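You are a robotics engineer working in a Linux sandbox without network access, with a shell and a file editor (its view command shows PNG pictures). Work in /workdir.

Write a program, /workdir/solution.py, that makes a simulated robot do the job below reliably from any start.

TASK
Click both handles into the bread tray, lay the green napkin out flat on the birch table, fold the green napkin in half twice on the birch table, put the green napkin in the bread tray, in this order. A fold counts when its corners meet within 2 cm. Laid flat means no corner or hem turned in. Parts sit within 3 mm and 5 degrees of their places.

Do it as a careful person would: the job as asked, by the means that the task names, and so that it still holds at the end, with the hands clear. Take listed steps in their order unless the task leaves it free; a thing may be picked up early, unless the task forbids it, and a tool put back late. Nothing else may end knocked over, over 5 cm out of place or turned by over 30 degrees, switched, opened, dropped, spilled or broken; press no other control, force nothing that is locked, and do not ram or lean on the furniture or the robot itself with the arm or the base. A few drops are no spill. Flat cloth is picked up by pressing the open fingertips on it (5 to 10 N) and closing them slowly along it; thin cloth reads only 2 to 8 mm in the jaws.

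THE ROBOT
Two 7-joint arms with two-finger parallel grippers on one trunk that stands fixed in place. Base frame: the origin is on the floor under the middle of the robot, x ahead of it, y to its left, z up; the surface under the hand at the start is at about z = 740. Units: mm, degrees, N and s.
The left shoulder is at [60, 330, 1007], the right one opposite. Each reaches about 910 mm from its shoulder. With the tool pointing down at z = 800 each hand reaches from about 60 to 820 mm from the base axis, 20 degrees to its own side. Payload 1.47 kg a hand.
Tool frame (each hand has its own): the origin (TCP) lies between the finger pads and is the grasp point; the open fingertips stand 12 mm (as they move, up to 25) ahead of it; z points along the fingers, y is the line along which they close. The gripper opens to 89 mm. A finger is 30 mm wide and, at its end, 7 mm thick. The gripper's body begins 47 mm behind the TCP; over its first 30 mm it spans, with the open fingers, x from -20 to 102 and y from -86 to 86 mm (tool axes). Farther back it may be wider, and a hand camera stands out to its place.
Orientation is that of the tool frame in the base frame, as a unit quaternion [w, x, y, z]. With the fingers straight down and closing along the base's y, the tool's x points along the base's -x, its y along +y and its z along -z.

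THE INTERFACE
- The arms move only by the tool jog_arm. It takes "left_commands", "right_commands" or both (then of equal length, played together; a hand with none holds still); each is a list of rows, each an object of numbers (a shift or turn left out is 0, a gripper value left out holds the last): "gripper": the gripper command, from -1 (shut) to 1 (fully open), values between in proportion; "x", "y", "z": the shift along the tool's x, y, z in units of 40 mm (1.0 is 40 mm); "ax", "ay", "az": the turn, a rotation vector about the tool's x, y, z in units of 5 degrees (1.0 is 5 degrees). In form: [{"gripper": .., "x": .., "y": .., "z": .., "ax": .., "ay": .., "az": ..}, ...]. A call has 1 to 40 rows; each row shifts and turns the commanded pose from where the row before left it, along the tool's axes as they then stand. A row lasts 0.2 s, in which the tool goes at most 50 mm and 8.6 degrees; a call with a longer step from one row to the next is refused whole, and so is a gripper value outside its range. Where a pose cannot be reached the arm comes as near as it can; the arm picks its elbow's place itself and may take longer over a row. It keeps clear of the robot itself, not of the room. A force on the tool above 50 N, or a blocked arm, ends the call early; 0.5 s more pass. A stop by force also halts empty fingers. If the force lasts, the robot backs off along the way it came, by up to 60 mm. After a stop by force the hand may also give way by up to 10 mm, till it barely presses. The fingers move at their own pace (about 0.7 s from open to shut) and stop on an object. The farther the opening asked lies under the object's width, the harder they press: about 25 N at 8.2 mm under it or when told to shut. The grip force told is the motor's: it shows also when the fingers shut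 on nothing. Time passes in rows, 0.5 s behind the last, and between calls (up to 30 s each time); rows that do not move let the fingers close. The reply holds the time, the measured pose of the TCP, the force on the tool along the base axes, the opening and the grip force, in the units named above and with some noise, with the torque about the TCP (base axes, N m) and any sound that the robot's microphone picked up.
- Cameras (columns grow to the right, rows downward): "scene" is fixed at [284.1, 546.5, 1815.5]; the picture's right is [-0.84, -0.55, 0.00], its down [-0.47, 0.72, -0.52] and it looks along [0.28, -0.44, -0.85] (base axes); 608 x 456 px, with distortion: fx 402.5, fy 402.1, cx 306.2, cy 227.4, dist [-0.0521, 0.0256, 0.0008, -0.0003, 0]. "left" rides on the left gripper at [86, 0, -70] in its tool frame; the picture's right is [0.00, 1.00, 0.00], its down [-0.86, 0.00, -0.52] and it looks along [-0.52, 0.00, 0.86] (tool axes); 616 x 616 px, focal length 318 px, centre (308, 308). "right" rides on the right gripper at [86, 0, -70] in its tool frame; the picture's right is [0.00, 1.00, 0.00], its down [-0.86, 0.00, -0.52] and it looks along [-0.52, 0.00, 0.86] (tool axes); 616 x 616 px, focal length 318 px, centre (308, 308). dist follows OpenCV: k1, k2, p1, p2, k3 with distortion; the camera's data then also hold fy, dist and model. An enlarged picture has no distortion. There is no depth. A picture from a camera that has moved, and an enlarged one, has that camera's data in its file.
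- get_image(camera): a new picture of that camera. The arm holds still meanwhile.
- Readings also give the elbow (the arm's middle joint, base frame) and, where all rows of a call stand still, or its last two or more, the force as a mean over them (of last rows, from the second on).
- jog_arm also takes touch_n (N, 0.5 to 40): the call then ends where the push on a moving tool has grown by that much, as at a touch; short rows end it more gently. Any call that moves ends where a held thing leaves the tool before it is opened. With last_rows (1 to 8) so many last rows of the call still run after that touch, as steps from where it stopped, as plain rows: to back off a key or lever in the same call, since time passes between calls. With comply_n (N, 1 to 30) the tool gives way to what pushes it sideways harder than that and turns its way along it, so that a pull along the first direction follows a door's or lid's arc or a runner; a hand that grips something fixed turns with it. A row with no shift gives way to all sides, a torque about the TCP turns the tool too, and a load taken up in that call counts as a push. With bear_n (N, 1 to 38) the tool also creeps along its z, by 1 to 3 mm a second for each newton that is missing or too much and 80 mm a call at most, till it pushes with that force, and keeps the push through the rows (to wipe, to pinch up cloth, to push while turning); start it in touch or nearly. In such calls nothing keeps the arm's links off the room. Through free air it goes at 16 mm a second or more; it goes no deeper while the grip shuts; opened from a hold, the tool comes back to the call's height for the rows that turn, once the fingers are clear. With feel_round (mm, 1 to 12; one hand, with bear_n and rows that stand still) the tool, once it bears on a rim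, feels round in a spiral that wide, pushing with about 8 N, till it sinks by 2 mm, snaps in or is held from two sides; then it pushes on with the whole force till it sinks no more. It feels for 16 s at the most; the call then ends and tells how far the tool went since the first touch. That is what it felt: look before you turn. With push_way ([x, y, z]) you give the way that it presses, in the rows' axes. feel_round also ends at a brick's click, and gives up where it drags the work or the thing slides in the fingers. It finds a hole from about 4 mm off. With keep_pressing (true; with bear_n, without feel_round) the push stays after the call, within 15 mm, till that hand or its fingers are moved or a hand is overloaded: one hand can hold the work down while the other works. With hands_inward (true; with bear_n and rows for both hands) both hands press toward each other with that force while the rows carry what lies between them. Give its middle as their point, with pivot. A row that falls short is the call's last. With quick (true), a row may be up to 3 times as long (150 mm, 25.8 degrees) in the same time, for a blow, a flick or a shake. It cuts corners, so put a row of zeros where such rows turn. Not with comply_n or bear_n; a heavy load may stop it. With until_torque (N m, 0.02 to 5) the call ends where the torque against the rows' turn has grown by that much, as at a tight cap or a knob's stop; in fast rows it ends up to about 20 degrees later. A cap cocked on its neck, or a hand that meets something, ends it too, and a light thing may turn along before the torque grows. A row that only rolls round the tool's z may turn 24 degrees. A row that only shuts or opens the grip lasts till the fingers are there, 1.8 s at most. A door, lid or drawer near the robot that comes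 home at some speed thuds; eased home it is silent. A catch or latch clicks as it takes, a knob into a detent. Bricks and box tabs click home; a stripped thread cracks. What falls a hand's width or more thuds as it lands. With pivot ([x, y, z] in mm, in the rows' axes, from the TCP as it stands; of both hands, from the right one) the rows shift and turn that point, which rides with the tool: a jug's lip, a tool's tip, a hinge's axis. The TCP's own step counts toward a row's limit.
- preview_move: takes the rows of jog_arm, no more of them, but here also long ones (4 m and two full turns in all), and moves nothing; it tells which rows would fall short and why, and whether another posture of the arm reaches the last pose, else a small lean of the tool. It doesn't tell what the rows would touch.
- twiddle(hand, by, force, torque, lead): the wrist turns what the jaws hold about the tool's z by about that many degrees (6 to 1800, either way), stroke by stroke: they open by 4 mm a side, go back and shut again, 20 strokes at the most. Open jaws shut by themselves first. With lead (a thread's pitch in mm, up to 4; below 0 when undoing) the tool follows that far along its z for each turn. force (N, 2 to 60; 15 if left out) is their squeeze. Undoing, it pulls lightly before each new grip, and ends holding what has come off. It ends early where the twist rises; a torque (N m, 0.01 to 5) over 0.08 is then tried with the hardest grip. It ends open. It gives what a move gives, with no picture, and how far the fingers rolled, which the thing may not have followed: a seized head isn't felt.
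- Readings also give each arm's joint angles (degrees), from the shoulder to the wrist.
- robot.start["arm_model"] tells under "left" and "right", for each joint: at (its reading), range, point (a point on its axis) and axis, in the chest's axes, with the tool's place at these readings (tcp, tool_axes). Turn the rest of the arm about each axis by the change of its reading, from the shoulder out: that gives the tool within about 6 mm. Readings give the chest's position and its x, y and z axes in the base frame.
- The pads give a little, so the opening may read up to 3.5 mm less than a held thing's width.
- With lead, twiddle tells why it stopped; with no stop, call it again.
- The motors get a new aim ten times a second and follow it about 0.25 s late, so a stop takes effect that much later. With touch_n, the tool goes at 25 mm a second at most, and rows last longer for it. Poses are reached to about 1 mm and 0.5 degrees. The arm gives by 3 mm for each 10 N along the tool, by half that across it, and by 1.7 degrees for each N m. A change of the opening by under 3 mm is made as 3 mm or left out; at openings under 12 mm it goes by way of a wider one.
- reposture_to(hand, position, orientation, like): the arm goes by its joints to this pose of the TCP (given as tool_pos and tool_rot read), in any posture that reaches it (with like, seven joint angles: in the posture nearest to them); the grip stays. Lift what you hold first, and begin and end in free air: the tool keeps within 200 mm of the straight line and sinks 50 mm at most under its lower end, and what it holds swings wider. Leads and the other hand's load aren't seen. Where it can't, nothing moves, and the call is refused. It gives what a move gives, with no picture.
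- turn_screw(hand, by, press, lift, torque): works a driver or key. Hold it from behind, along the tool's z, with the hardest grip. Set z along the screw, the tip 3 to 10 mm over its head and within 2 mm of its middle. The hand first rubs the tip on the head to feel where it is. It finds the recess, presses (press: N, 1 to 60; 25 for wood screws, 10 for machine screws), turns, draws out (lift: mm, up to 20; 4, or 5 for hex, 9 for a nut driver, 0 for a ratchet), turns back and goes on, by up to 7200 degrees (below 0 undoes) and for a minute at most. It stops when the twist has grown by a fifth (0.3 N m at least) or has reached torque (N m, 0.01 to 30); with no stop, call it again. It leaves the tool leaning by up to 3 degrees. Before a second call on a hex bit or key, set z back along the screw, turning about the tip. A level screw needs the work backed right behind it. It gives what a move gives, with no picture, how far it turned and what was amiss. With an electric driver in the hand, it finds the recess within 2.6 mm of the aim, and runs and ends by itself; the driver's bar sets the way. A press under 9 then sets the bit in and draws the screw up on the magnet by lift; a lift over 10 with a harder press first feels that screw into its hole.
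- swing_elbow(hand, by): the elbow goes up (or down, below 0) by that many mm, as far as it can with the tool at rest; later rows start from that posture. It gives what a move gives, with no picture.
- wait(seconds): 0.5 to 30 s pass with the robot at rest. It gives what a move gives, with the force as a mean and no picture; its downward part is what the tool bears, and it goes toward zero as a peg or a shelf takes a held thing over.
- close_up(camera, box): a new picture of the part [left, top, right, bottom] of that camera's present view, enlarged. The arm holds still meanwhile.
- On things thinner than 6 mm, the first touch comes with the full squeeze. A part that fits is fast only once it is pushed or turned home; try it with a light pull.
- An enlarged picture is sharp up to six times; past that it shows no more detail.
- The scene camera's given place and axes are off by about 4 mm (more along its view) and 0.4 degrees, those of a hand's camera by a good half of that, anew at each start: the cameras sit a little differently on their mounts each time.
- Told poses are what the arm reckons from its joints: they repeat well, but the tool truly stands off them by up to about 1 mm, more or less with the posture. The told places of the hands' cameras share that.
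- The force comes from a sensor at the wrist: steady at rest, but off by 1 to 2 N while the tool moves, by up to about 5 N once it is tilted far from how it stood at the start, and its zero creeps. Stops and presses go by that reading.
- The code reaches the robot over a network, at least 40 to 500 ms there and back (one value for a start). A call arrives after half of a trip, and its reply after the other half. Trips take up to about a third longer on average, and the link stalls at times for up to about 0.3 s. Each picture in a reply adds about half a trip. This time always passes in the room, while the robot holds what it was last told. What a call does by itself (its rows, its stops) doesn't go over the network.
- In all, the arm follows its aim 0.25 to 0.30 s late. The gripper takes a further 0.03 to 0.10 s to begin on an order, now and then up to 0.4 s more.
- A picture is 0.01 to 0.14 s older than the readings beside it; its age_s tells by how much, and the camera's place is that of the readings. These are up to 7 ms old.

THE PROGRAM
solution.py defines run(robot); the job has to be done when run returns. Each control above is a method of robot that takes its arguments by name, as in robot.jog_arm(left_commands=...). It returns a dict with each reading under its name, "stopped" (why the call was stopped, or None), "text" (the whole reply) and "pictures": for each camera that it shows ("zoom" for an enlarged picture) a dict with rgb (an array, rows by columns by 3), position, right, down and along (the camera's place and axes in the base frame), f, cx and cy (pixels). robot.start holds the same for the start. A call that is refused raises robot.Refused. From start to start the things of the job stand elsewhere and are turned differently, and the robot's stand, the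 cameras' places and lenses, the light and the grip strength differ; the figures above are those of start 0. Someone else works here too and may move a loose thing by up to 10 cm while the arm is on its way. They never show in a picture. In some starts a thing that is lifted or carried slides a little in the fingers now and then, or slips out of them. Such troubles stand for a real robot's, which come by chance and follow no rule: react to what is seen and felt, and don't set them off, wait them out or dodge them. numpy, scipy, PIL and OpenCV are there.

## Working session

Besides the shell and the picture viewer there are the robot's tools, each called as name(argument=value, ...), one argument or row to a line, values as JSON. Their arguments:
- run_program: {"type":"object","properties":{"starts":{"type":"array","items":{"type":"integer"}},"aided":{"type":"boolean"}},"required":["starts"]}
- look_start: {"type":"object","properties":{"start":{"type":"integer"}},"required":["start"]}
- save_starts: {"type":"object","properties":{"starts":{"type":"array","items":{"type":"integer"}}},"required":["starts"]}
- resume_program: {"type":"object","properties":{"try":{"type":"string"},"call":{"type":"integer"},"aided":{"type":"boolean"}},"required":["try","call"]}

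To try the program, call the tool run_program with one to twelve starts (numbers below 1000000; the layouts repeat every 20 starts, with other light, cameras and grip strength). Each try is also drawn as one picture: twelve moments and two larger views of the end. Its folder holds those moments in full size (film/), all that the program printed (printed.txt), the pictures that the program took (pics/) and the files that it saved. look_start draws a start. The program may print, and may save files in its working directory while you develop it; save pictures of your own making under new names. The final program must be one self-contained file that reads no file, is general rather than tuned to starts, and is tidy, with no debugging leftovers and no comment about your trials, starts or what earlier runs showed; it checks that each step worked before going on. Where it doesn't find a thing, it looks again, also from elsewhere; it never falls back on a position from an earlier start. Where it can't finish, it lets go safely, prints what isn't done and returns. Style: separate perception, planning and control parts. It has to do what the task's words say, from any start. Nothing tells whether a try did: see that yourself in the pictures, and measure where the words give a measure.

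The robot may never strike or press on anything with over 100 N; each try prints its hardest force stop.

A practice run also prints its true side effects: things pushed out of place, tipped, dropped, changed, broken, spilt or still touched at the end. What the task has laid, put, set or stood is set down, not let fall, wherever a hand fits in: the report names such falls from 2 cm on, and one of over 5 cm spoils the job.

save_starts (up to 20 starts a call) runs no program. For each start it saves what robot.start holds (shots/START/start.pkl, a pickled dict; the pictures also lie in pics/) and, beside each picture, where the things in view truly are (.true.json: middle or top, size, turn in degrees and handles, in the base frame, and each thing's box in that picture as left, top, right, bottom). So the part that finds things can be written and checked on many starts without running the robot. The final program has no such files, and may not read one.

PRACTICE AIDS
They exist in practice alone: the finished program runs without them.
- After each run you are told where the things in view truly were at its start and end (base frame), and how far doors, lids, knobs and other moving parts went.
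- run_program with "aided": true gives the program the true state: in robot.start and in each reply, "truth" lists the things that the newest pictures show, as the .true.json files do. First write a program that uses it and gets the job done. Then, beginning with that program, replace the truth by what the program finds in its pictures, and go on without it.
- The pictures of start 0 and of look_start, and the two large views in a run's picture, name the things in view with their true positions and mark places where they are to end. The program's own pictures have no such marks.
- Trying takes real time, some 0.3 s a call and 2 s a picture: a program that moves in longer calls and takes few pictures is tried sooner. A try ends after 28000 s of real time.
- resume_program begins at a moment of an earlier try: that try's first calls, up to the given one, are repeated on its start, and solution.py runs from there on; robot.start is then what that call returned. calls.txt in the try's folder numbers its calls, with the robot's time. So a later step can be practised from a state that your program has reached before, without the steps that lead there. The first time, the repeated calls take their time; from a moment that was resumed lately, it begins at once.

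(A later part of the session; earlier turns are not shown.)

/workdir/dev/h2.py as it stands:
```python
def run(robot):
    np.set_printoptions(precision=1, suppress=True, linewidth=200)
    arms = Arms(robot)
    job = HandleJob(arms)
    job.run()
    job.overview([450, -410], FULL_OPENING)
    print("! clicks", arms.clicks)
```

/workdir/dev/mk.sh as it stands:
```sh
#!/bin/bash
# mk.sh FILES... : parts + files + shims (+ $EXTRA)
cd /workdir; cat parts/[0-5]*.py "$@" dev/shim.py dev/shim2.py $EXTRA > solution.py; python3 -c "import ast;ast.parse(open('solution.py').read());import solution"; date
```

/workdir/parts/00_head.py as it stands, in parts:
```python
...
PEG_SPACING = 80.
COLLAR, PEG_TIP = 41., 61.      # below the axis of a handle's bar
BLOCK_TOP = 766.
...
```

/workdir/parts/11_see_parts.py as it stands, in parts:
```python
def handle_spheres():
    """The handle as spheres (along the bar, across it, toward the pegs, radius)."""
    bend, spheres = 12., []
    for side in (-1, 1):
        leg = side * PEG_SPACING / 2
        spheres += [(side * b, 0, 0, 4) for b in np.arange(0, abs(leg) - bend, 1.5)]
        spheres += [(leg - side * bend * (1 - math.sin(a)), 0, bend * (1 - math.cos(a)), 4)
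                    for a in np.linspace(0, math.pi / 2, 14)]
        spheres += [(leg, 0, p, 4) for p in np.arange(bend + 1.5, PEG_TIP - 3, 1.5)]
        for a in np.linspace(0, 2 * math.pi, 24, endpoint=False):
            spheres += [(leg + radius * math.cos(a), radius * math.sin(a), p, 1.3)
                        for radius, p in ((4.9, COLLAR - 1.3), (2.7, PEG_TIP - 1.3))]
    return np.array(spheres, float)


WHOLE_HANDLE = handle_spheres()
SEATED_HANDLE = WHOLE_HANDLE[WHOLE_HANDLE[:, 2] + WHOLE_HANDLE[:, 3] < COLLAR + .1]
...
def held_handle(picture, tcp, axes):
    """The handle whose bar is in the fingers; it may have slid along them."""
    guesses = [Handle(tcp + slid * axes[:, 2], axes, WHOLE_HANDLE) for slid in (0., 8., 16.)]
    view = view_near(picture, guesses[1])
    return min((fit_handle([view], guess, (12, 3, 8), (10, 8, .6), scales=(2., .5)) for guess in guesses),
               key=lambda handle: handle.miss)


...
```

```bash
cd /workdir && grep -h -B1 -A1 "left the tool" runs/031_start{0,1,2,3,9}/log.txt | cut -c1-420 | head -40; grep -h "stopped" runs/03[2-8]*/log.txt | cut -c1-400 | head
```

```text
    #81 t=187.2 jog_arm {'bear_n': 10} | l [312.5, 241.0, 765.5, 85.1, 1.3, 0.1] F[-3.7, 1.5, 15.1] M[0.03, -0.05, 0.02] g8.6/23 | r [322.8, -78.5, 766.3, 266.4, 1.3, -0.2] F[-2.3, -0.1, 9.2] M[0.0, -0.05, 0.0] g8.6/5
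    #82 t=188.3 jog_arm  | l [311.2, 241.8, 770.4, 85.1, 1.1, 0.2] F[-0.3, -0.0, -0.1] M[0.01, -0.01, 0.0] g2.0/8 | r [321.6, -80.4, 769.6, 266.4, 1.0, -0.5] F[0.1, -0.0, 0.5] M[-0.03, 0.06, 0.0] g2.0/25 stopped in row 3 (right hand): the held thing left the tool; the commanded pose is now the measured one
> pinched True {'l': ([311.0, 242.0], 175, 2.0), 'r': ([322.0, -80.0], 176, 2.0)}
--
    #117 t=262.7 jog_arm {'bear_n': 10} | l [316.9, 250.0, 765.3, 106.8, 1.1, -0.1] F[-2.3, -0.8, 9.7] M[-0.01, 0.01, -0.01] g2.0/25 | r [327.0, -79.0, 766.5, 267.8, 1.1, 0.1] F[-2.1, 1.2, 9.5] M[-0.02, 0.0, 0.03] g8.2/5
    #118 t=263.9 jog_arm  | l [316.4, 251.7, 769.2, 106.9, 0.9, 0.1] F[-0.2, -0.1, -0.2] M[0.05, 0.0, 0.0] g2.0/25 | r [325.8, -81.2, 769.8, 267.7, 0.8, -0.2] F[0.0, 0.2, -0.0] M[-0.05, 0.02, 0.01] g2.0/25 stopped in row 3 (right hand): the held thing left the tool; the commanded pose is now the measured one
> pinched True {'l': ([315.0, 252.0], -163, 2.0), 'r': ([326.0, -81.0], 178, 2.0)}
--
    #135 t=301.4 jog_arm {'bear_n': 10} | l [311.6, 236.3, 765.3, 82.5, 1.4, -0.3] F[-4.2, 0.7, 17.7] M[0.01, -0.03, 0.0] g8.6/22 | r [329.2, -77.3, 766.3, 269.5, 1.5, 0.2] F[-2.3, 0.2, 9.0] M[-0.02, -0.03, 0.01] g8.2/7
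    #136 t=302.5 jog_arm  | l [310.8, 236.7, 770.5, 82.3, 1.2, -0.3] F[0.2, -0.3, 2.0] M[0.03, -0.04, -0.01] g2.3/7 | r [328.1, -78.7, 770.4, 269.4, 1.3, 0.2] F[0.0, 0.4, 0.6] M[-0.06, 0.03, 0.0] g2.0/25 stopped in row 3 (right hand): the held thing left the tool; the commanded pose is now the measured one
> pinched True {'l': ([311.0, 237.0], 172, 2.3), 'r': ([328.0, -79.0], 180, 2.0)}
--
    #158 t=350.7 jog_arm {'bear_n': 6} | l [318.5, 202.1, 757.4, 228.2, 0.1, 0.0] F[-0.8, -0.3, 8.8] M[0.01, 0.01, 0.02] g78.9/4
    #159 t=351.8 jog_arm  | l [317.8, 202.5, 841.8, 228.1, 0.1, 0.0] F[-0.4, 0.4, 0.1] M[-0.07, -0.06, 0.0] g80.5/0 stopped in row 2 (left hand): the held thing left the tool; the commanded pose is now the measured one
    #160 t=354.7 jog_arm  | l [421.5, 95.0, 1190.3, 147.0, 12.5, -8.3] F[-0.5, 0.3, -0.1] M[-0.05, -0.08, 0.0] g88.3/0 | r [380.0, -330.4, 1019.7, 189.8, -0.3, -0.0] F[-0.1, -0.3, 0.4] M[0.04, -0.05, 0.02] g49.7/0
--
    #19 t=49.5 jog_arm  | l [460.2, 244.0, 1145.3, 270.2, -0.2, -0.0] F[-0.2, -0.2, -0.3] M[0.0, -0.04, -0.03] g1.5/16 | r [460.7, -84.4, 1145.0, 270.0, 0.1, 0.2] F[-0.3, 0.7, 0.1] M[-0.09, -0.05, -0.02] g0.7/13
    #20 t=52.9 jog_arm {'touch_n': 2.0} | l [460.7, 308.8, 1145.2, 270.2, -0.2, -0.0] F[-0.1, -0.3, -0.1] M[0.04, -0.01, -0.01] g1.5/16 | r [460.8, -146.9, 1144.4, 270.0, 0.0, -0.2] F[0.0, -0.3, 0.0] M[0.03, 0.0, 0.01] g0.0/6 stopped in row 14 (right hand): the held thing left the tool; the commanded pose is now the measured one
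    #21 t=54.0 jog_arm  | l [459.9, 304.8, 1145.2, 270.2, -0.2, -0.0] F[-0.1, -0.1, -0.1] M[0.01, -0.02, -0.02] g1.5/16 | r [460.4, -144.3, 1145.4, 270.0, -0.1, -0.2] F[0.0, 0.0, -0.3] M[-0.02, 0.0, 0.01] g0.0/7
--
    #22 t=48.9 jog_arm  | l [461.3, 274.2, 1145.0, 270.2, -0.2, -0.1] F[0.0, 0.1, -0.1] M[-0.03, -0.01, 0.01] g9.3/24 | r [460.3, -112.6, 1140.5, 270.2, -0.5, -0.5] F[0.4, 0.2, -0.2] M[-0.03, 0.06, -0.02] g1.9/28
    #23 t=51.4 jog_arm {'touch_n': 2.0} | l [460.4, 321.0, 1145.1, 270.2, -0.2, -0.1] F[0.0, -0.1, 0.4] M[0.03, 0.0, 0.0] g0.9/0 | r [461.1, -160.0, 1145.3, 270.2, 0.1, 0.1] F[0.0, 0.2, 0.0] M[-0.04, 0.0, -0.02] g1.9/28 stopped in row 10 (left hand): the held thing left the tool; the commanded pose is now the measured one
    #24 t=52.2 jog_arm  | l [460.7, 317.6, 1145.0, 270.2, -0.3, -0.2] F[-0.1, 0.1, 0.2] M[-0.02, -0.02, 0.0] g0.9/0 | r [460.1, -157.6, 1145.0, 270.2, 0.2, 0.0] F[0.0, -0.1, 0.0] M[0.01, 0.0, -0.01] g1.9/28
--
    #42 t=87.2 jog_arm {'bear_n': 10} | l [367.8, -168.6, 796.2, 66.7, -0.3, -0.4] F[4.2, -1.3, 9.0] M[-0.11, -0.05, 0.04] g0.0/22
    #43 t=88.1 jog_arm  | l [362.9, -165.5, 796.4, 66.7, -1.1, -0.0] F[0.4, 0.2, 0.6] M[-0.04, 0.04, 0.0] g0.0/23 stopped in row 3 (left hand): the held thing left the tool; the commanded pose is now the measured one
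> pinched False {'l': ([362.0, -166.0], -24, 0.0)}
    #11 t=156.6 jog_arm {'bear_n': 8, 'keep_pressing': True} | l [325.2, 236.7, 766.7, 269.8, 9.9, 0.1] F[0.0, 0.7, 0.6] M[-0.05, -0.04, -0.01] g10.7/25 stops so far: 1 stopped in row 2 (left hand): the arm was blocked (arm near the robot's body); the commanded pose is now the measured one
```

```bash
cd /workdir && cat runs/037_start12/log.txt | cut -c1-260; ls runs/037_start12 runs/037_start12/film; python3 dev/t7.py 2>&1 | cut -c1-170
```

```text
    #1 t=263.6 jog_arm  | l [479.9, 330.1, 899.8, 269.8, -0.1, -35.1] F[0.8, -0.5, 0.5] M[0.08, 0.05, -0.07] g88.4/0
    #2 t=266.9 jog_arm  | r [476.1, 82.5, 810.0, 135.1, 2.2, 2.3] F[-0.1, -0.1, 0.0] M[0.01, -0.02, 0.02] g43.9/0
    #3 t=268.5 jog_arm  | r [475.6, 82.9, 766.6, 135.1, 2.9, 2.6] F[0.0, 0.1, 0.4] M[-0.02, -0.02, 0.02] g43.9/0
    #4 t=271.7 jog_arm {'bear_n': 15.0} | r [486.3, 93.8, 766.7, 135.1, 8.1, 7.9] F[-6.5, -6.2, 15.7] M[-0.18, 0.29, 0.07] g8.8/2
    #5 t=272.9 jog_arm  | r [486.7, 93.5, 766.7, 135.0, 8.2, 8.0] F[-2.9, -3.0, 7.4] M[-0.04, 0.1, 0.05] g8.3/2
    #6 t=274.0 jog_arm  | r [487.7, 94.6, 766.2, 135.0, 8.4, 8.2] F[-1.0, -0.9, 5.6] M[0.06, -0.05, 0.0] g3.6/18
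> pinched True {'r': ([492.0, 99.0], -135, 3.6)}
! pinch True 3.6 18.1
    #8 t=276.9 jog_arm  | r [442.1, 38.9, 926.6, 134.8, -0.1, -0.3] F[-0.4, -0.4, -0.4] M[0.02, -0.08, 0.01] g3.1/18
> side rising [[459, 126, 750], [454, 128, 741], [453, 132, 742], [462, 120, 742]]
    #10 t=279.5 jog_arm  | r [432.4, -20.0, 1040.2, 134.8, -0.1, -0.3] F[-0.4, -0.2, -0.5] M[0.04, -0.01, 0.01] g3.1/18
> side hang [[396, -9, 798], [385, -21, 799], [384, -20, 795], [399, -21, 798]]
> scene hang [[394, -9, 798], [383, -20, 799], [382, -19, 795], [396, -22, 798]]
    #14 t=283.8 jog_arm  | l [320.1, -34.2, 930.1, 300.1, 14.9, -29.9] F[1.4, 0.4, 1.1] M[-0.04, 0.16, -0.16] g88.4/0 | r [503.7, -332.4, 1037.8, 141.3, -0.0, 0.3] F[-0.0, -0.4, -0.8] M[-0.02, -0.02, 0.0] g3.1/18
    #15 t=285.1 jog_arm  | r [501.4, -331.9, 995.9, 141.3, -0.0, 0.3] F[-0.4, 0.0, -0.4] M[0.0, -0.07, 0.0] g3.1/18
> side lay0 [[468, -321, 753], [457, -331, 762], [455, -328, 750], [470, -332, 753]]
    #17 t=286.9 jog_arm  | r [454.2, -391.0, 984.5, 140.8, -0.1, -0.1] F[-0.3, -0.1, -0.8] M[0.01, -0.04, 0.01] g3.1/17
> side lay1 [[456, -318, 752], [446, -329, 763], [447, -319, 751], [459, -322, 752]]
    #19 t=288.7 jog_arm  | r [416.8, -436.9, 945.3, 140.7, 0.2, -0.3] F[-0.1, -0.3, -0.4] M[0.06, -0.02, 0.0] g3.1/18
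> side lay2 [[458, -343, 778], [431, -358, 766], [445, -348, 777], [455, -353, 773]]
    #21 t=290.8 jog_arm  | r [366.6, -499.8, 869.3, 141.2, -0.1, 0.0] F[-0.2, 0.1, -0.3] M[-0.02, -0.03, 0.0] g3.1/18
> side lay3 [[434, -357, 763], [419, -365, 749], [428, -358, 751], [439, -364, 749]]
    #23 t=293.0 jog_arm  | r [321.9, -552.6, 783.0, 140.8, -0.0, 0.3] F[-0.5, 0.6, 0.8] M[-0.01, -0.1, 0.01] g3.1/18
> side lay4 [[436, -372, 759], [421, -370, 749], [430, -368, 751], [441, -377, 749]]
    #25 t=294.5 jog_arm  | r [322.0, -552.7, 783.0, 140.7, -0.0, 0.3] F[-0.4, -0.0, -0.1] M[0.02, -0.03, 0.02] g30.4/0
    #26 t=295.6 jog_arm  | r [321.7, -553.5, 872.5, 140.8, 0.1, 0.2] F[-0.3, -0.1, -1.0] M[0.01, -0.05, 0.0] g30.4/0
    #27 t=299.6 jog_arm  | l [380.4, 380.6, 1020.0, 170.0, -0.1, -0.1] F[0.1, -0.7, 0.7] M[0.1, 0.0, -0.01] g88.4/0
    #28 t=301.0 jog_arm  | r [319.7, -455.4, 1030.4, 154.3, 13.7, -6.7] F[-0.1, 0.0, -0.6] M[-0.04, -0.02, 0.03] g88.9/0
c01 right area 0.27 true [[436, -371, 759], [421, -370, 749], [431, -367, 751], [441, -376, 749]] 0.26
q  t=301 [[301, -583], [478, -542], [437, -362], [259, -411]] sides [182. 184. 185. 177.] gaps [ 8.  3.  4. -1.] waves [2. 1. 3. 2.] cr [20. 37. 40. 19.]
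! [[436, -371, 759], [421, -370, 749], [431, -367, 751], [441, -376, 749]]
runs/037_start12:
c01.pkl
c01.png
calls.txt
film
film.png
log.txt
pics
printed.txt
s01_r_pinched.png
s02_l_rising.png
s03_l_hang.png
s04_sc_hang.png
s05_l_lay0.png
s06_l_lay1.png
s07_l_lay2.png
s08_l_lay3.png
s09_l_lay4.png
solution.py

runs/037_start12/film:
00_260s.png
01_260s.png
02_274s.png
03_274s.png
04_274s.png
05_280s.png
06_280s.png
07_295s.png
08_295s.png
09_295s.png
10_301s.png
11_301s.png
start1 | 0 | old z+1.5 tipx-0.4 tilt-0.1 m0.30 | new z+0.7 tipx+0.6 tilt+0.0 m0.31 | new59 z+0.4 tipx+1.1 tilt+1.0 m0.29
start1 | 1 | old z+17.8 tipx-1.0 tilt-0.0 m0.12 | new z+16.9 tipx-0.0 tilt+0.6 m0.14 | new59 z+16.8 tipx+0.2 tilt+0.7 m0.12
start10 | 0 | old z+1.1 tipx-0.7 tilt-0.5 m0.29 | new z+0.9 tipx-0.2 tilt-0.7 m0.31 | new59 z+0.2 tipx+0.6 tilt+0.4 m0.29
start10 | 7 | old z+1.1 tipx-3.8 tilt-3.5 m0.31 | new z+0.7 tipx-3.0 tilt-3.0 m0.33 | new59 z+0.6 tipx-2.9 tilt-2.9 m0.31
start12 | 0 | old z+3.0 tipx-3.0 tilt-2.4 m0.13 | new z+0.1 tipx+1.1 tilt+1.5 m0.14 | new59 z+1.9 tipx-1.7 tilt-1.6 m0.12
start12 | 3 | old z+0.3 tipx-1.1 tilt-0.6 m0.13 | new z-0.6 tipx-0.1 tilt-0.0 m0.15 | new59 z-0.6 tipx+0.0 tilt-0.1 m0.13
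start13 | 0 | old z+1.8 tipx-1.5 tilt+0.7 m0.28 | new z-1.4 tipx+3.1 tilt+4.7 m0.28 | new59 z+1.0 tipx-0.4 tilt+0.9 m0.27
start13 | 5 | old z+0.8 tipx-1.3 tilt-0.0 m0.12 | new z+0.1 tipx-0.4 tilt+0.4 m0.14 | new59 z-0.2 tipx+0.1 tilt+0.9 m0.11
start14 | 0 | old z+2.2 tipx+0.2 tilt+0.9 m0.20 | new z-1.2 tipx+5.1 tilt+5.2 m0.20 | new59 z+1.3 tipx+1.4 tilt+1.4 m0.19
start14 | 4 | old z+7.2 tipx-3.6 tilt-2.1 m0.11 | new z+4.2 tipx+0.8 tilt+2.2 m0.12 | new59 z+6.2 tipx-2.4 tilt-1.4 m0.10
start15 | 0 | old z+1.3 tipx-1.5 tilt-0.6 m0.14 | new z+0.6 tipx-0.6 tilt-0.2 m0.16 | new59 z+0.3 tipx-0.2 tilt+0.3 m0.14
start15 | 4 | old z+0.4 tipx-0.6 tilt-1.1 m0.15 | new z-0.5 tipx+0.4 tilt-0.5 m0.17 | new59 z-0.5 tipx+0.5 tilt-0.3 m0.14
start16 | 0 | old z+1.4 tipx-2.6 tilt-0.7 m0.27 | new z+0.7 tipx-1.6 tilt+0.2 m0.28 | new59 z+0.3 tipx-1.1 tilt+0.7 m0.26
start16 | 4 | old z-0.7 tipx-0.8 tilt-0.5 m0.14 | new z-1.5 tipx+0.1 tilt-0.2 m0.15 | new59 z-1.6 tipx+0.3 tilt+0.0 m0.13
start2 | 0 | old z+2.2 tipx-1.8 tilt-0.5 m0.32 | new z-1.4 tipx+3.4 tilt+4.6 m0.32 | new59 z-1.4 tipx+3.3 tilt+4.6 m0.31
start2 | 3 | old z+1.6 tipx-3.2 tilt-0.6 m0.13 | new z+0.7 tipx-2.1 tilt+0.1 m0.15 | new59 z+0.5 tipx-1.9 tilt+0.2 m0.13
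start3 | 0 | old z+1.9 tipx-1.5 tilt+0.5 m0.28 | new z+1.1 tipx-0.3 tilt+1.5 m0.29 | new59 z+0.9 tipx-0.1 tilt+1.6 m0.27
start3 | 4 | old z+0.6 tipx-1.5 tilt-0.3 m0.12 | new z-0.1 tipx-0.6 tilt+0.2 m0.14 | new59 z-0.3 tipx-0.3 tilt+0.4 m0.12
start7 | 0 | old z+2.2 tipx-1.5 tilt-0.2 m0.24 | new z-0.7 tipx+3.0 tilt+3.8 m0.23 | new59 z+1.3 tipx-0.3 tilt+0.3 m0.23
start7 | 1 | old z+21.8 tipx-2.1 tilt-1.1 m0.13 | new z+20.9 tipx-1.3 tilt-0.6 m0.15 | new59 z+20.8 tipx-1.1 tilt-0.6 m0.13
start9 | 0 | old z-0.4 tipx-1.8 tilt-1.1 m0.15 | new z-0.9 tipx-0.8 tilt-0.3 m0.17 | new59 z-1.2 tipx-0.5 tilt-0.0 m0.15
start9 | 7 | old z+0.3 tipx-3.0 tilt-2.0 m0.15 | new z-0.5 tipx-2.2 tilt-1.9 m0.17 | new59 z-0.8 tipx-1.7 tilt-1.1 m0.14
```

```bash
cd /workdir && python3 - <<'E'
import re
p='parts/11_see_parts.py'; s=open(p).read()
old=s[s.index('def handle_spheres'):s.index('WHOLE_HANDLE = ')]
new='''def handle_spheres():
    """The handle as spheres (along the bar, across it, toward the pegs, radius)."""
    bend, spheres = 12.5, []
    for side in (-1, 1):
        leg = side * PEG_SPACING / 2
        spheres += [(side * b, 0, 0, 4) for b in np.arange(0, abs(leg) - bend, 1.5)]
        spheres += [(leg - side * bend * (1 - math.sin(a)), 0, bend * (1 - math.cos(a)), 4)
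                    for a in np.linspace(0, math.pi / 2, 14)]
        spheres += [(leg, 0, p, 4) for p in np.arange(bend + 1.5, PEG_TIP - 4, 1.5)]
        rings = ((5., COLLAR - 3), (5., COLLAR - 1), (3., PEG_TIP - 1.4), (2.6, PEG_TIP - 1))
        spheres += [(leg + radius * math.cos(a), radius * math.sin(a), p, 1.)
                    for a in np.linspace(0, 2 * math.pi, 24, endpoint=False) for radius, p in rings]
    return np.array(spheres, float)


'''
s=s.replace(old,new)
s=s.replace("(12, 3, 8), (10, 8, .6), scales","(12, 3, 8), (10, 2, .6), scales")
open(p,'w').write(s)
p='parts/00_head.py'; s=open(p).read()
s=s.replace("COLLAR, PEG_TIP = 41., 61. ","COLLAR, PEG_TIP = 41., 59. ")
open(p,'w').write(s)
E
bash dev/mk.sh dev/h2.py; sed -i "s/^models=.*/models={'cur':S.WHOLE_HANDLE}/" dev/t7.py; python3 dev/t7.py | cut -c1-100; grep -h "^seat\|^held" runs/021_start{10,13,9}/log.txt | cut -c1-200
```

```text
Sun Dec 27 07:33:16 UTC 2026
start1 | 0 | cur z+0.5 tipx+0.9 tilt+0.5 m0.29
start1 | 1 | cur z+16.8 tipx+0.1 tilt+0.5 m0.12
start10 | 0 | cur z+0.4 tipx+0.3 tilt-0.1 m0.29
start10 | 7 | cur z+0.1 tipx-2.3 tilt-1.9 m0.31
start12 | 0 | cur z+1.7 tipx-1.4 tilt-1.0 m0.13
start12 | 3 | cur z-0.6 tipx+0.0 tilt-0.1 m0.13
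start13 | 0 | cur z+0.9 tipx-0.4 tilt+0.8 m0.27
start13 | 5 | cur z-0.2 tipx-0.0 tilt+0.7 m0.11
start14 | 0 | cur z+1.3 tipx+1.3 tilt+1.2 m0.19
start14 | 4 | cur z+6.1 tipx-2.2 tilt-1.1 m0.10
start15 | 0 | cur z+0.2 tipx-0.2 tilt+0.3 m0.14
start15 | 4 | cur z-0.6 tipx+0.7 tilt-0.2 m0.15
start16 | 0 | cur z+0.5 tipx-1.3 tilt+0.5 m0.26
start16 | 4 | cur z-1.6 tipx+0.3 tilt-0.0 m0.13
start2 | 0 | cur z+1.0 tipx-0.4 tilt+0.4 m0.31
start2 | 3 | cur z+0.5 tipx-1.9 tilt+0.2 m0.13
start3 | 0 | cur z+1.1 tipx-0.4 tilt+1.0 m0.27
start3 | 4 | cur z-0.4 tipx-0.2 tilt+0.4 m0.11
start7 | 0 | cur z+1.4 tipx-0.4 tilt+0.2 m0.23
start7 | 1 | cur z+20.8 tipx-1.1 tilt-0.5 m0.13
start9 | 0 | cur z-1.2 tipx-0.5 tilt-0.0 m0.15
start9 | 7 | cur z-0.8 tipx-1.6 tilt-0.8 m0.14
held [-0.5  3.4  0.6] 2.27693154641939 0.2856760834946299 socket (array([ 433. , -496. ,  772.4]), array([1. , 0.1]))
seat [ 433.3 -492.6  813.9  183.4    0.7   -2.2] [-0.  -0.2 16.4 -0.   0.1  0.4]
held [-0.6  3.3  0.9] 2.827764307270289 0.2682645528559096 socket (array([ 432.8, -496.1,  772.5]), array([1. , 0.1]))
seat [ 433.2 -492.7  814.2  183.2    1.5   -2.7] [-0.  -0.5 16.3 -0.3 -0.1 -0. ]
held [-0.5  3.2  0.6] 3.2425665662487937 0.29069991269964374 socket (array([ 432.9, -495.9,  772.4]), array([1. , 0.1]))
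seat [ 434.4 -492.7  813.8  183.2    1.6   -3. ] [-0.5 -0.1 16.3 -0.3 -0.1  0.3]
held [-0.5  3.2  1.1] 4.243822803804363 0.30797871242286673 socket (array([ 433.1, -496.2,  772.2]), array([1. , 0.1]))
seat [ 432.1 -492.9  814.   183.8    2.    -4. ] [-0.3 -0.4 13.5 -0.   0.1  0. ]
held [-0.9  3.1  0.8] 3.4767530747095763 0.27883809565360296 socket (array([ 433.1, -495.9,  772.5]), array([1. , 0.1]))
seat [ 433.8 -491.5  814.2  183.2    2.    -3. ] [ 0.3  0.3 16.  -0.1  0.1  0.1]
held [-0.8  2.9  0.4] 4.362444962981613 0.30582334640836945 socket (array([ 433.2, -495.9,  772.3]), array([1. , 0.1]))
seat [ 433.8 -494.1  813.6  184.     2.4   -3.6] [-1.  -0.6 14.8 -0.   0.   0.2]
held [-0.4  2.8  1.6] 5.070923576188708 0.30042895491231536 socket (array([ 433.9, -496. ,  772.3]), array([1. , 0.1]))
seat [ 436.4 -493.1  814.7  183.8    3.6   -3.7] [ 0.7 -0.1 15.6 -0.4 -0.1  0. ]
held [-0.4  3.3  0.9] 5.59926351061849 0.305137783650596 socket (array([ 433.6, -495.9,  772.4]), array([1. , 0.1]))
seat [ 431.4 -492.6  814.1  183.4    3.9   -3.7] [-0.1  0.2 16.1 -0.  -0.1  0.2]
held [-2.7 -2.   5.2] 1.4304189880249067 0.2764889475540226 socket (array([ 424.6, -559.7,  768.5]), array([1. , 0.1]))
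seat [ 427.4 -561.7  814.7  183.3   -0.5    1.4] [-0.2 -0.3 14.6 -0.  -0.1  0.3]
held [-2.6 -1.5  5.8] 1.019173415626623 0.28859790372050814 socket (array([ 424.9, -560. ,  768.5]), array([1. , 0.1]))
seat [ 427.6 -561.6  815.2  183.1   -0.1    1.2] [-0.4 -0.3  1.9  0.   0.1  0. ]
held [-2.  -1.9  4.9] 1.6508490227196444 0.1409902597623225 socket (array([ 411.4, -303.7,  768.2]), array([1. , 0.1]))
seat [ 413.5 -305.5  814.1  183.6   -0.4    1.3] [-0.4 -0.2 14.9 -0.1  0.1 -0.2]
held [-2.3 -1.9  5.1] 0.8403696910386131 0.1195364521258342 socket (array([ 411.7, -303.3,  768.6]), array([1. , 0.1]))
seat [ 414.1 -305.1  814.6  183.    -0.     0.7] [-0.4  0.2 14.4  0.4  0.  -0.2]
held [-2.  -1.6  4.7] 0.925414698187927 0.11137046160247248 socket (array([ 411.9, -303.4,  768.2]), array([1. , 0.1]))
seat [ 415.2 -304.9  813.9  183.    -0.2    0.8] [ 0.7 -0.3 17.1  0.1  0.   0.2]
held [-1.7 -1.9  4.7] 0.9552133467810191 0.1177999067636345 socket (array([ 412.2, -303.2,  768.2]), array([1. , 0.1]))
seat [ 412.8 -305.1  813.9  183.1    0.1    0.8] [-0.4  0.3  3.  -0.2 -0.1  0.3]
held [-1.   3.3  5.2] 2.1733043594716333 0.15416585210550568 socket (array([ 340.8, -446.7,  766.9]), array([ 1. , -0.1]))
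seat [ 342.1 -443.4  813.   173.1    0.6   -1.9] [ 1.   0.2 17.3 -0.   0.  -0.1]
held [-1.5  3.1  5.3] 2.6777694778605983 0.16355233116218598 socket (array([ 340.6, -446.6,  766.9]), array([ 1. , -0.1]))
seat [ 342.4 -443.5  813.1  173.7    0.7   -2.3] [-1.  -0.1 14.2  0.1  0.2  0.2]
held [-1.5  2.7  5.3] 1.7915818745660068 0.1516526535920952 socket (array([ 341.3, -446.5,  766.9]), array([ 1. , -0.1]))
seat [ 344.2 -443.8  813.1  174.3    0.7   -2. ] [ 0.8  0.3 16.9  0.1  0.1  0.1]
held [-1.7  2.8  5.6] 2.2128391207941793 0.16576996890760323 socket (array([ 341.2, -446.4,  766.9]), array([ 1. , -0.1]))
seat [ 341.9 -443.5  813.4  174.2    1.1   -2.1] [ 0.2 -0.1  3.1  0.3  0.2 -0.1]
held [-1.3  3.1  5.7] 3.403478791898572 0.14470441174760112 socket (array([ 368.8, -191. ,  767.4]), array([ 1. , -0.1]))
seat [ 370.3 -187.8  813.9  174.4    0.1   -3.2] [-0.2 -0.1 14.3 -0.  -0.1  0.1]
held [-1.2  2.5  5.3] 2.95165086743856 0.14077252819610855 socket (array([ 368.7, -190.8,  767.6]), array([ 1. , -0.1]))
seat [ 370.1 -188.2  813.7  174.4    0.6   -2.7] [-0.  -0.  15.2 -0.1  0.1  0.1]
held [-1.1  2.8  5.2] 2.707939736862493 0.1510942281434382 socket (array([ 369.4, -190.8,  767.4]), array([ 1. , -0.1]))
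seat [ 371.9 -187.9  813.5  173.9    1.    -2.5] [ 0.4 -0.2 16.7  0.   0.  -0. ]
held [-1.1  3.3  5.8] 2.549610832106923 0.14563518304717657 socket (array([ 369.3, -190.7,  767.3]), array([ 1. , -0.1]))
seat [ 369.4 -187.4  814.   173.6    1.8   -1.9] [-0.1  0.4  2.4  0.2  0.2 -0.2]
```

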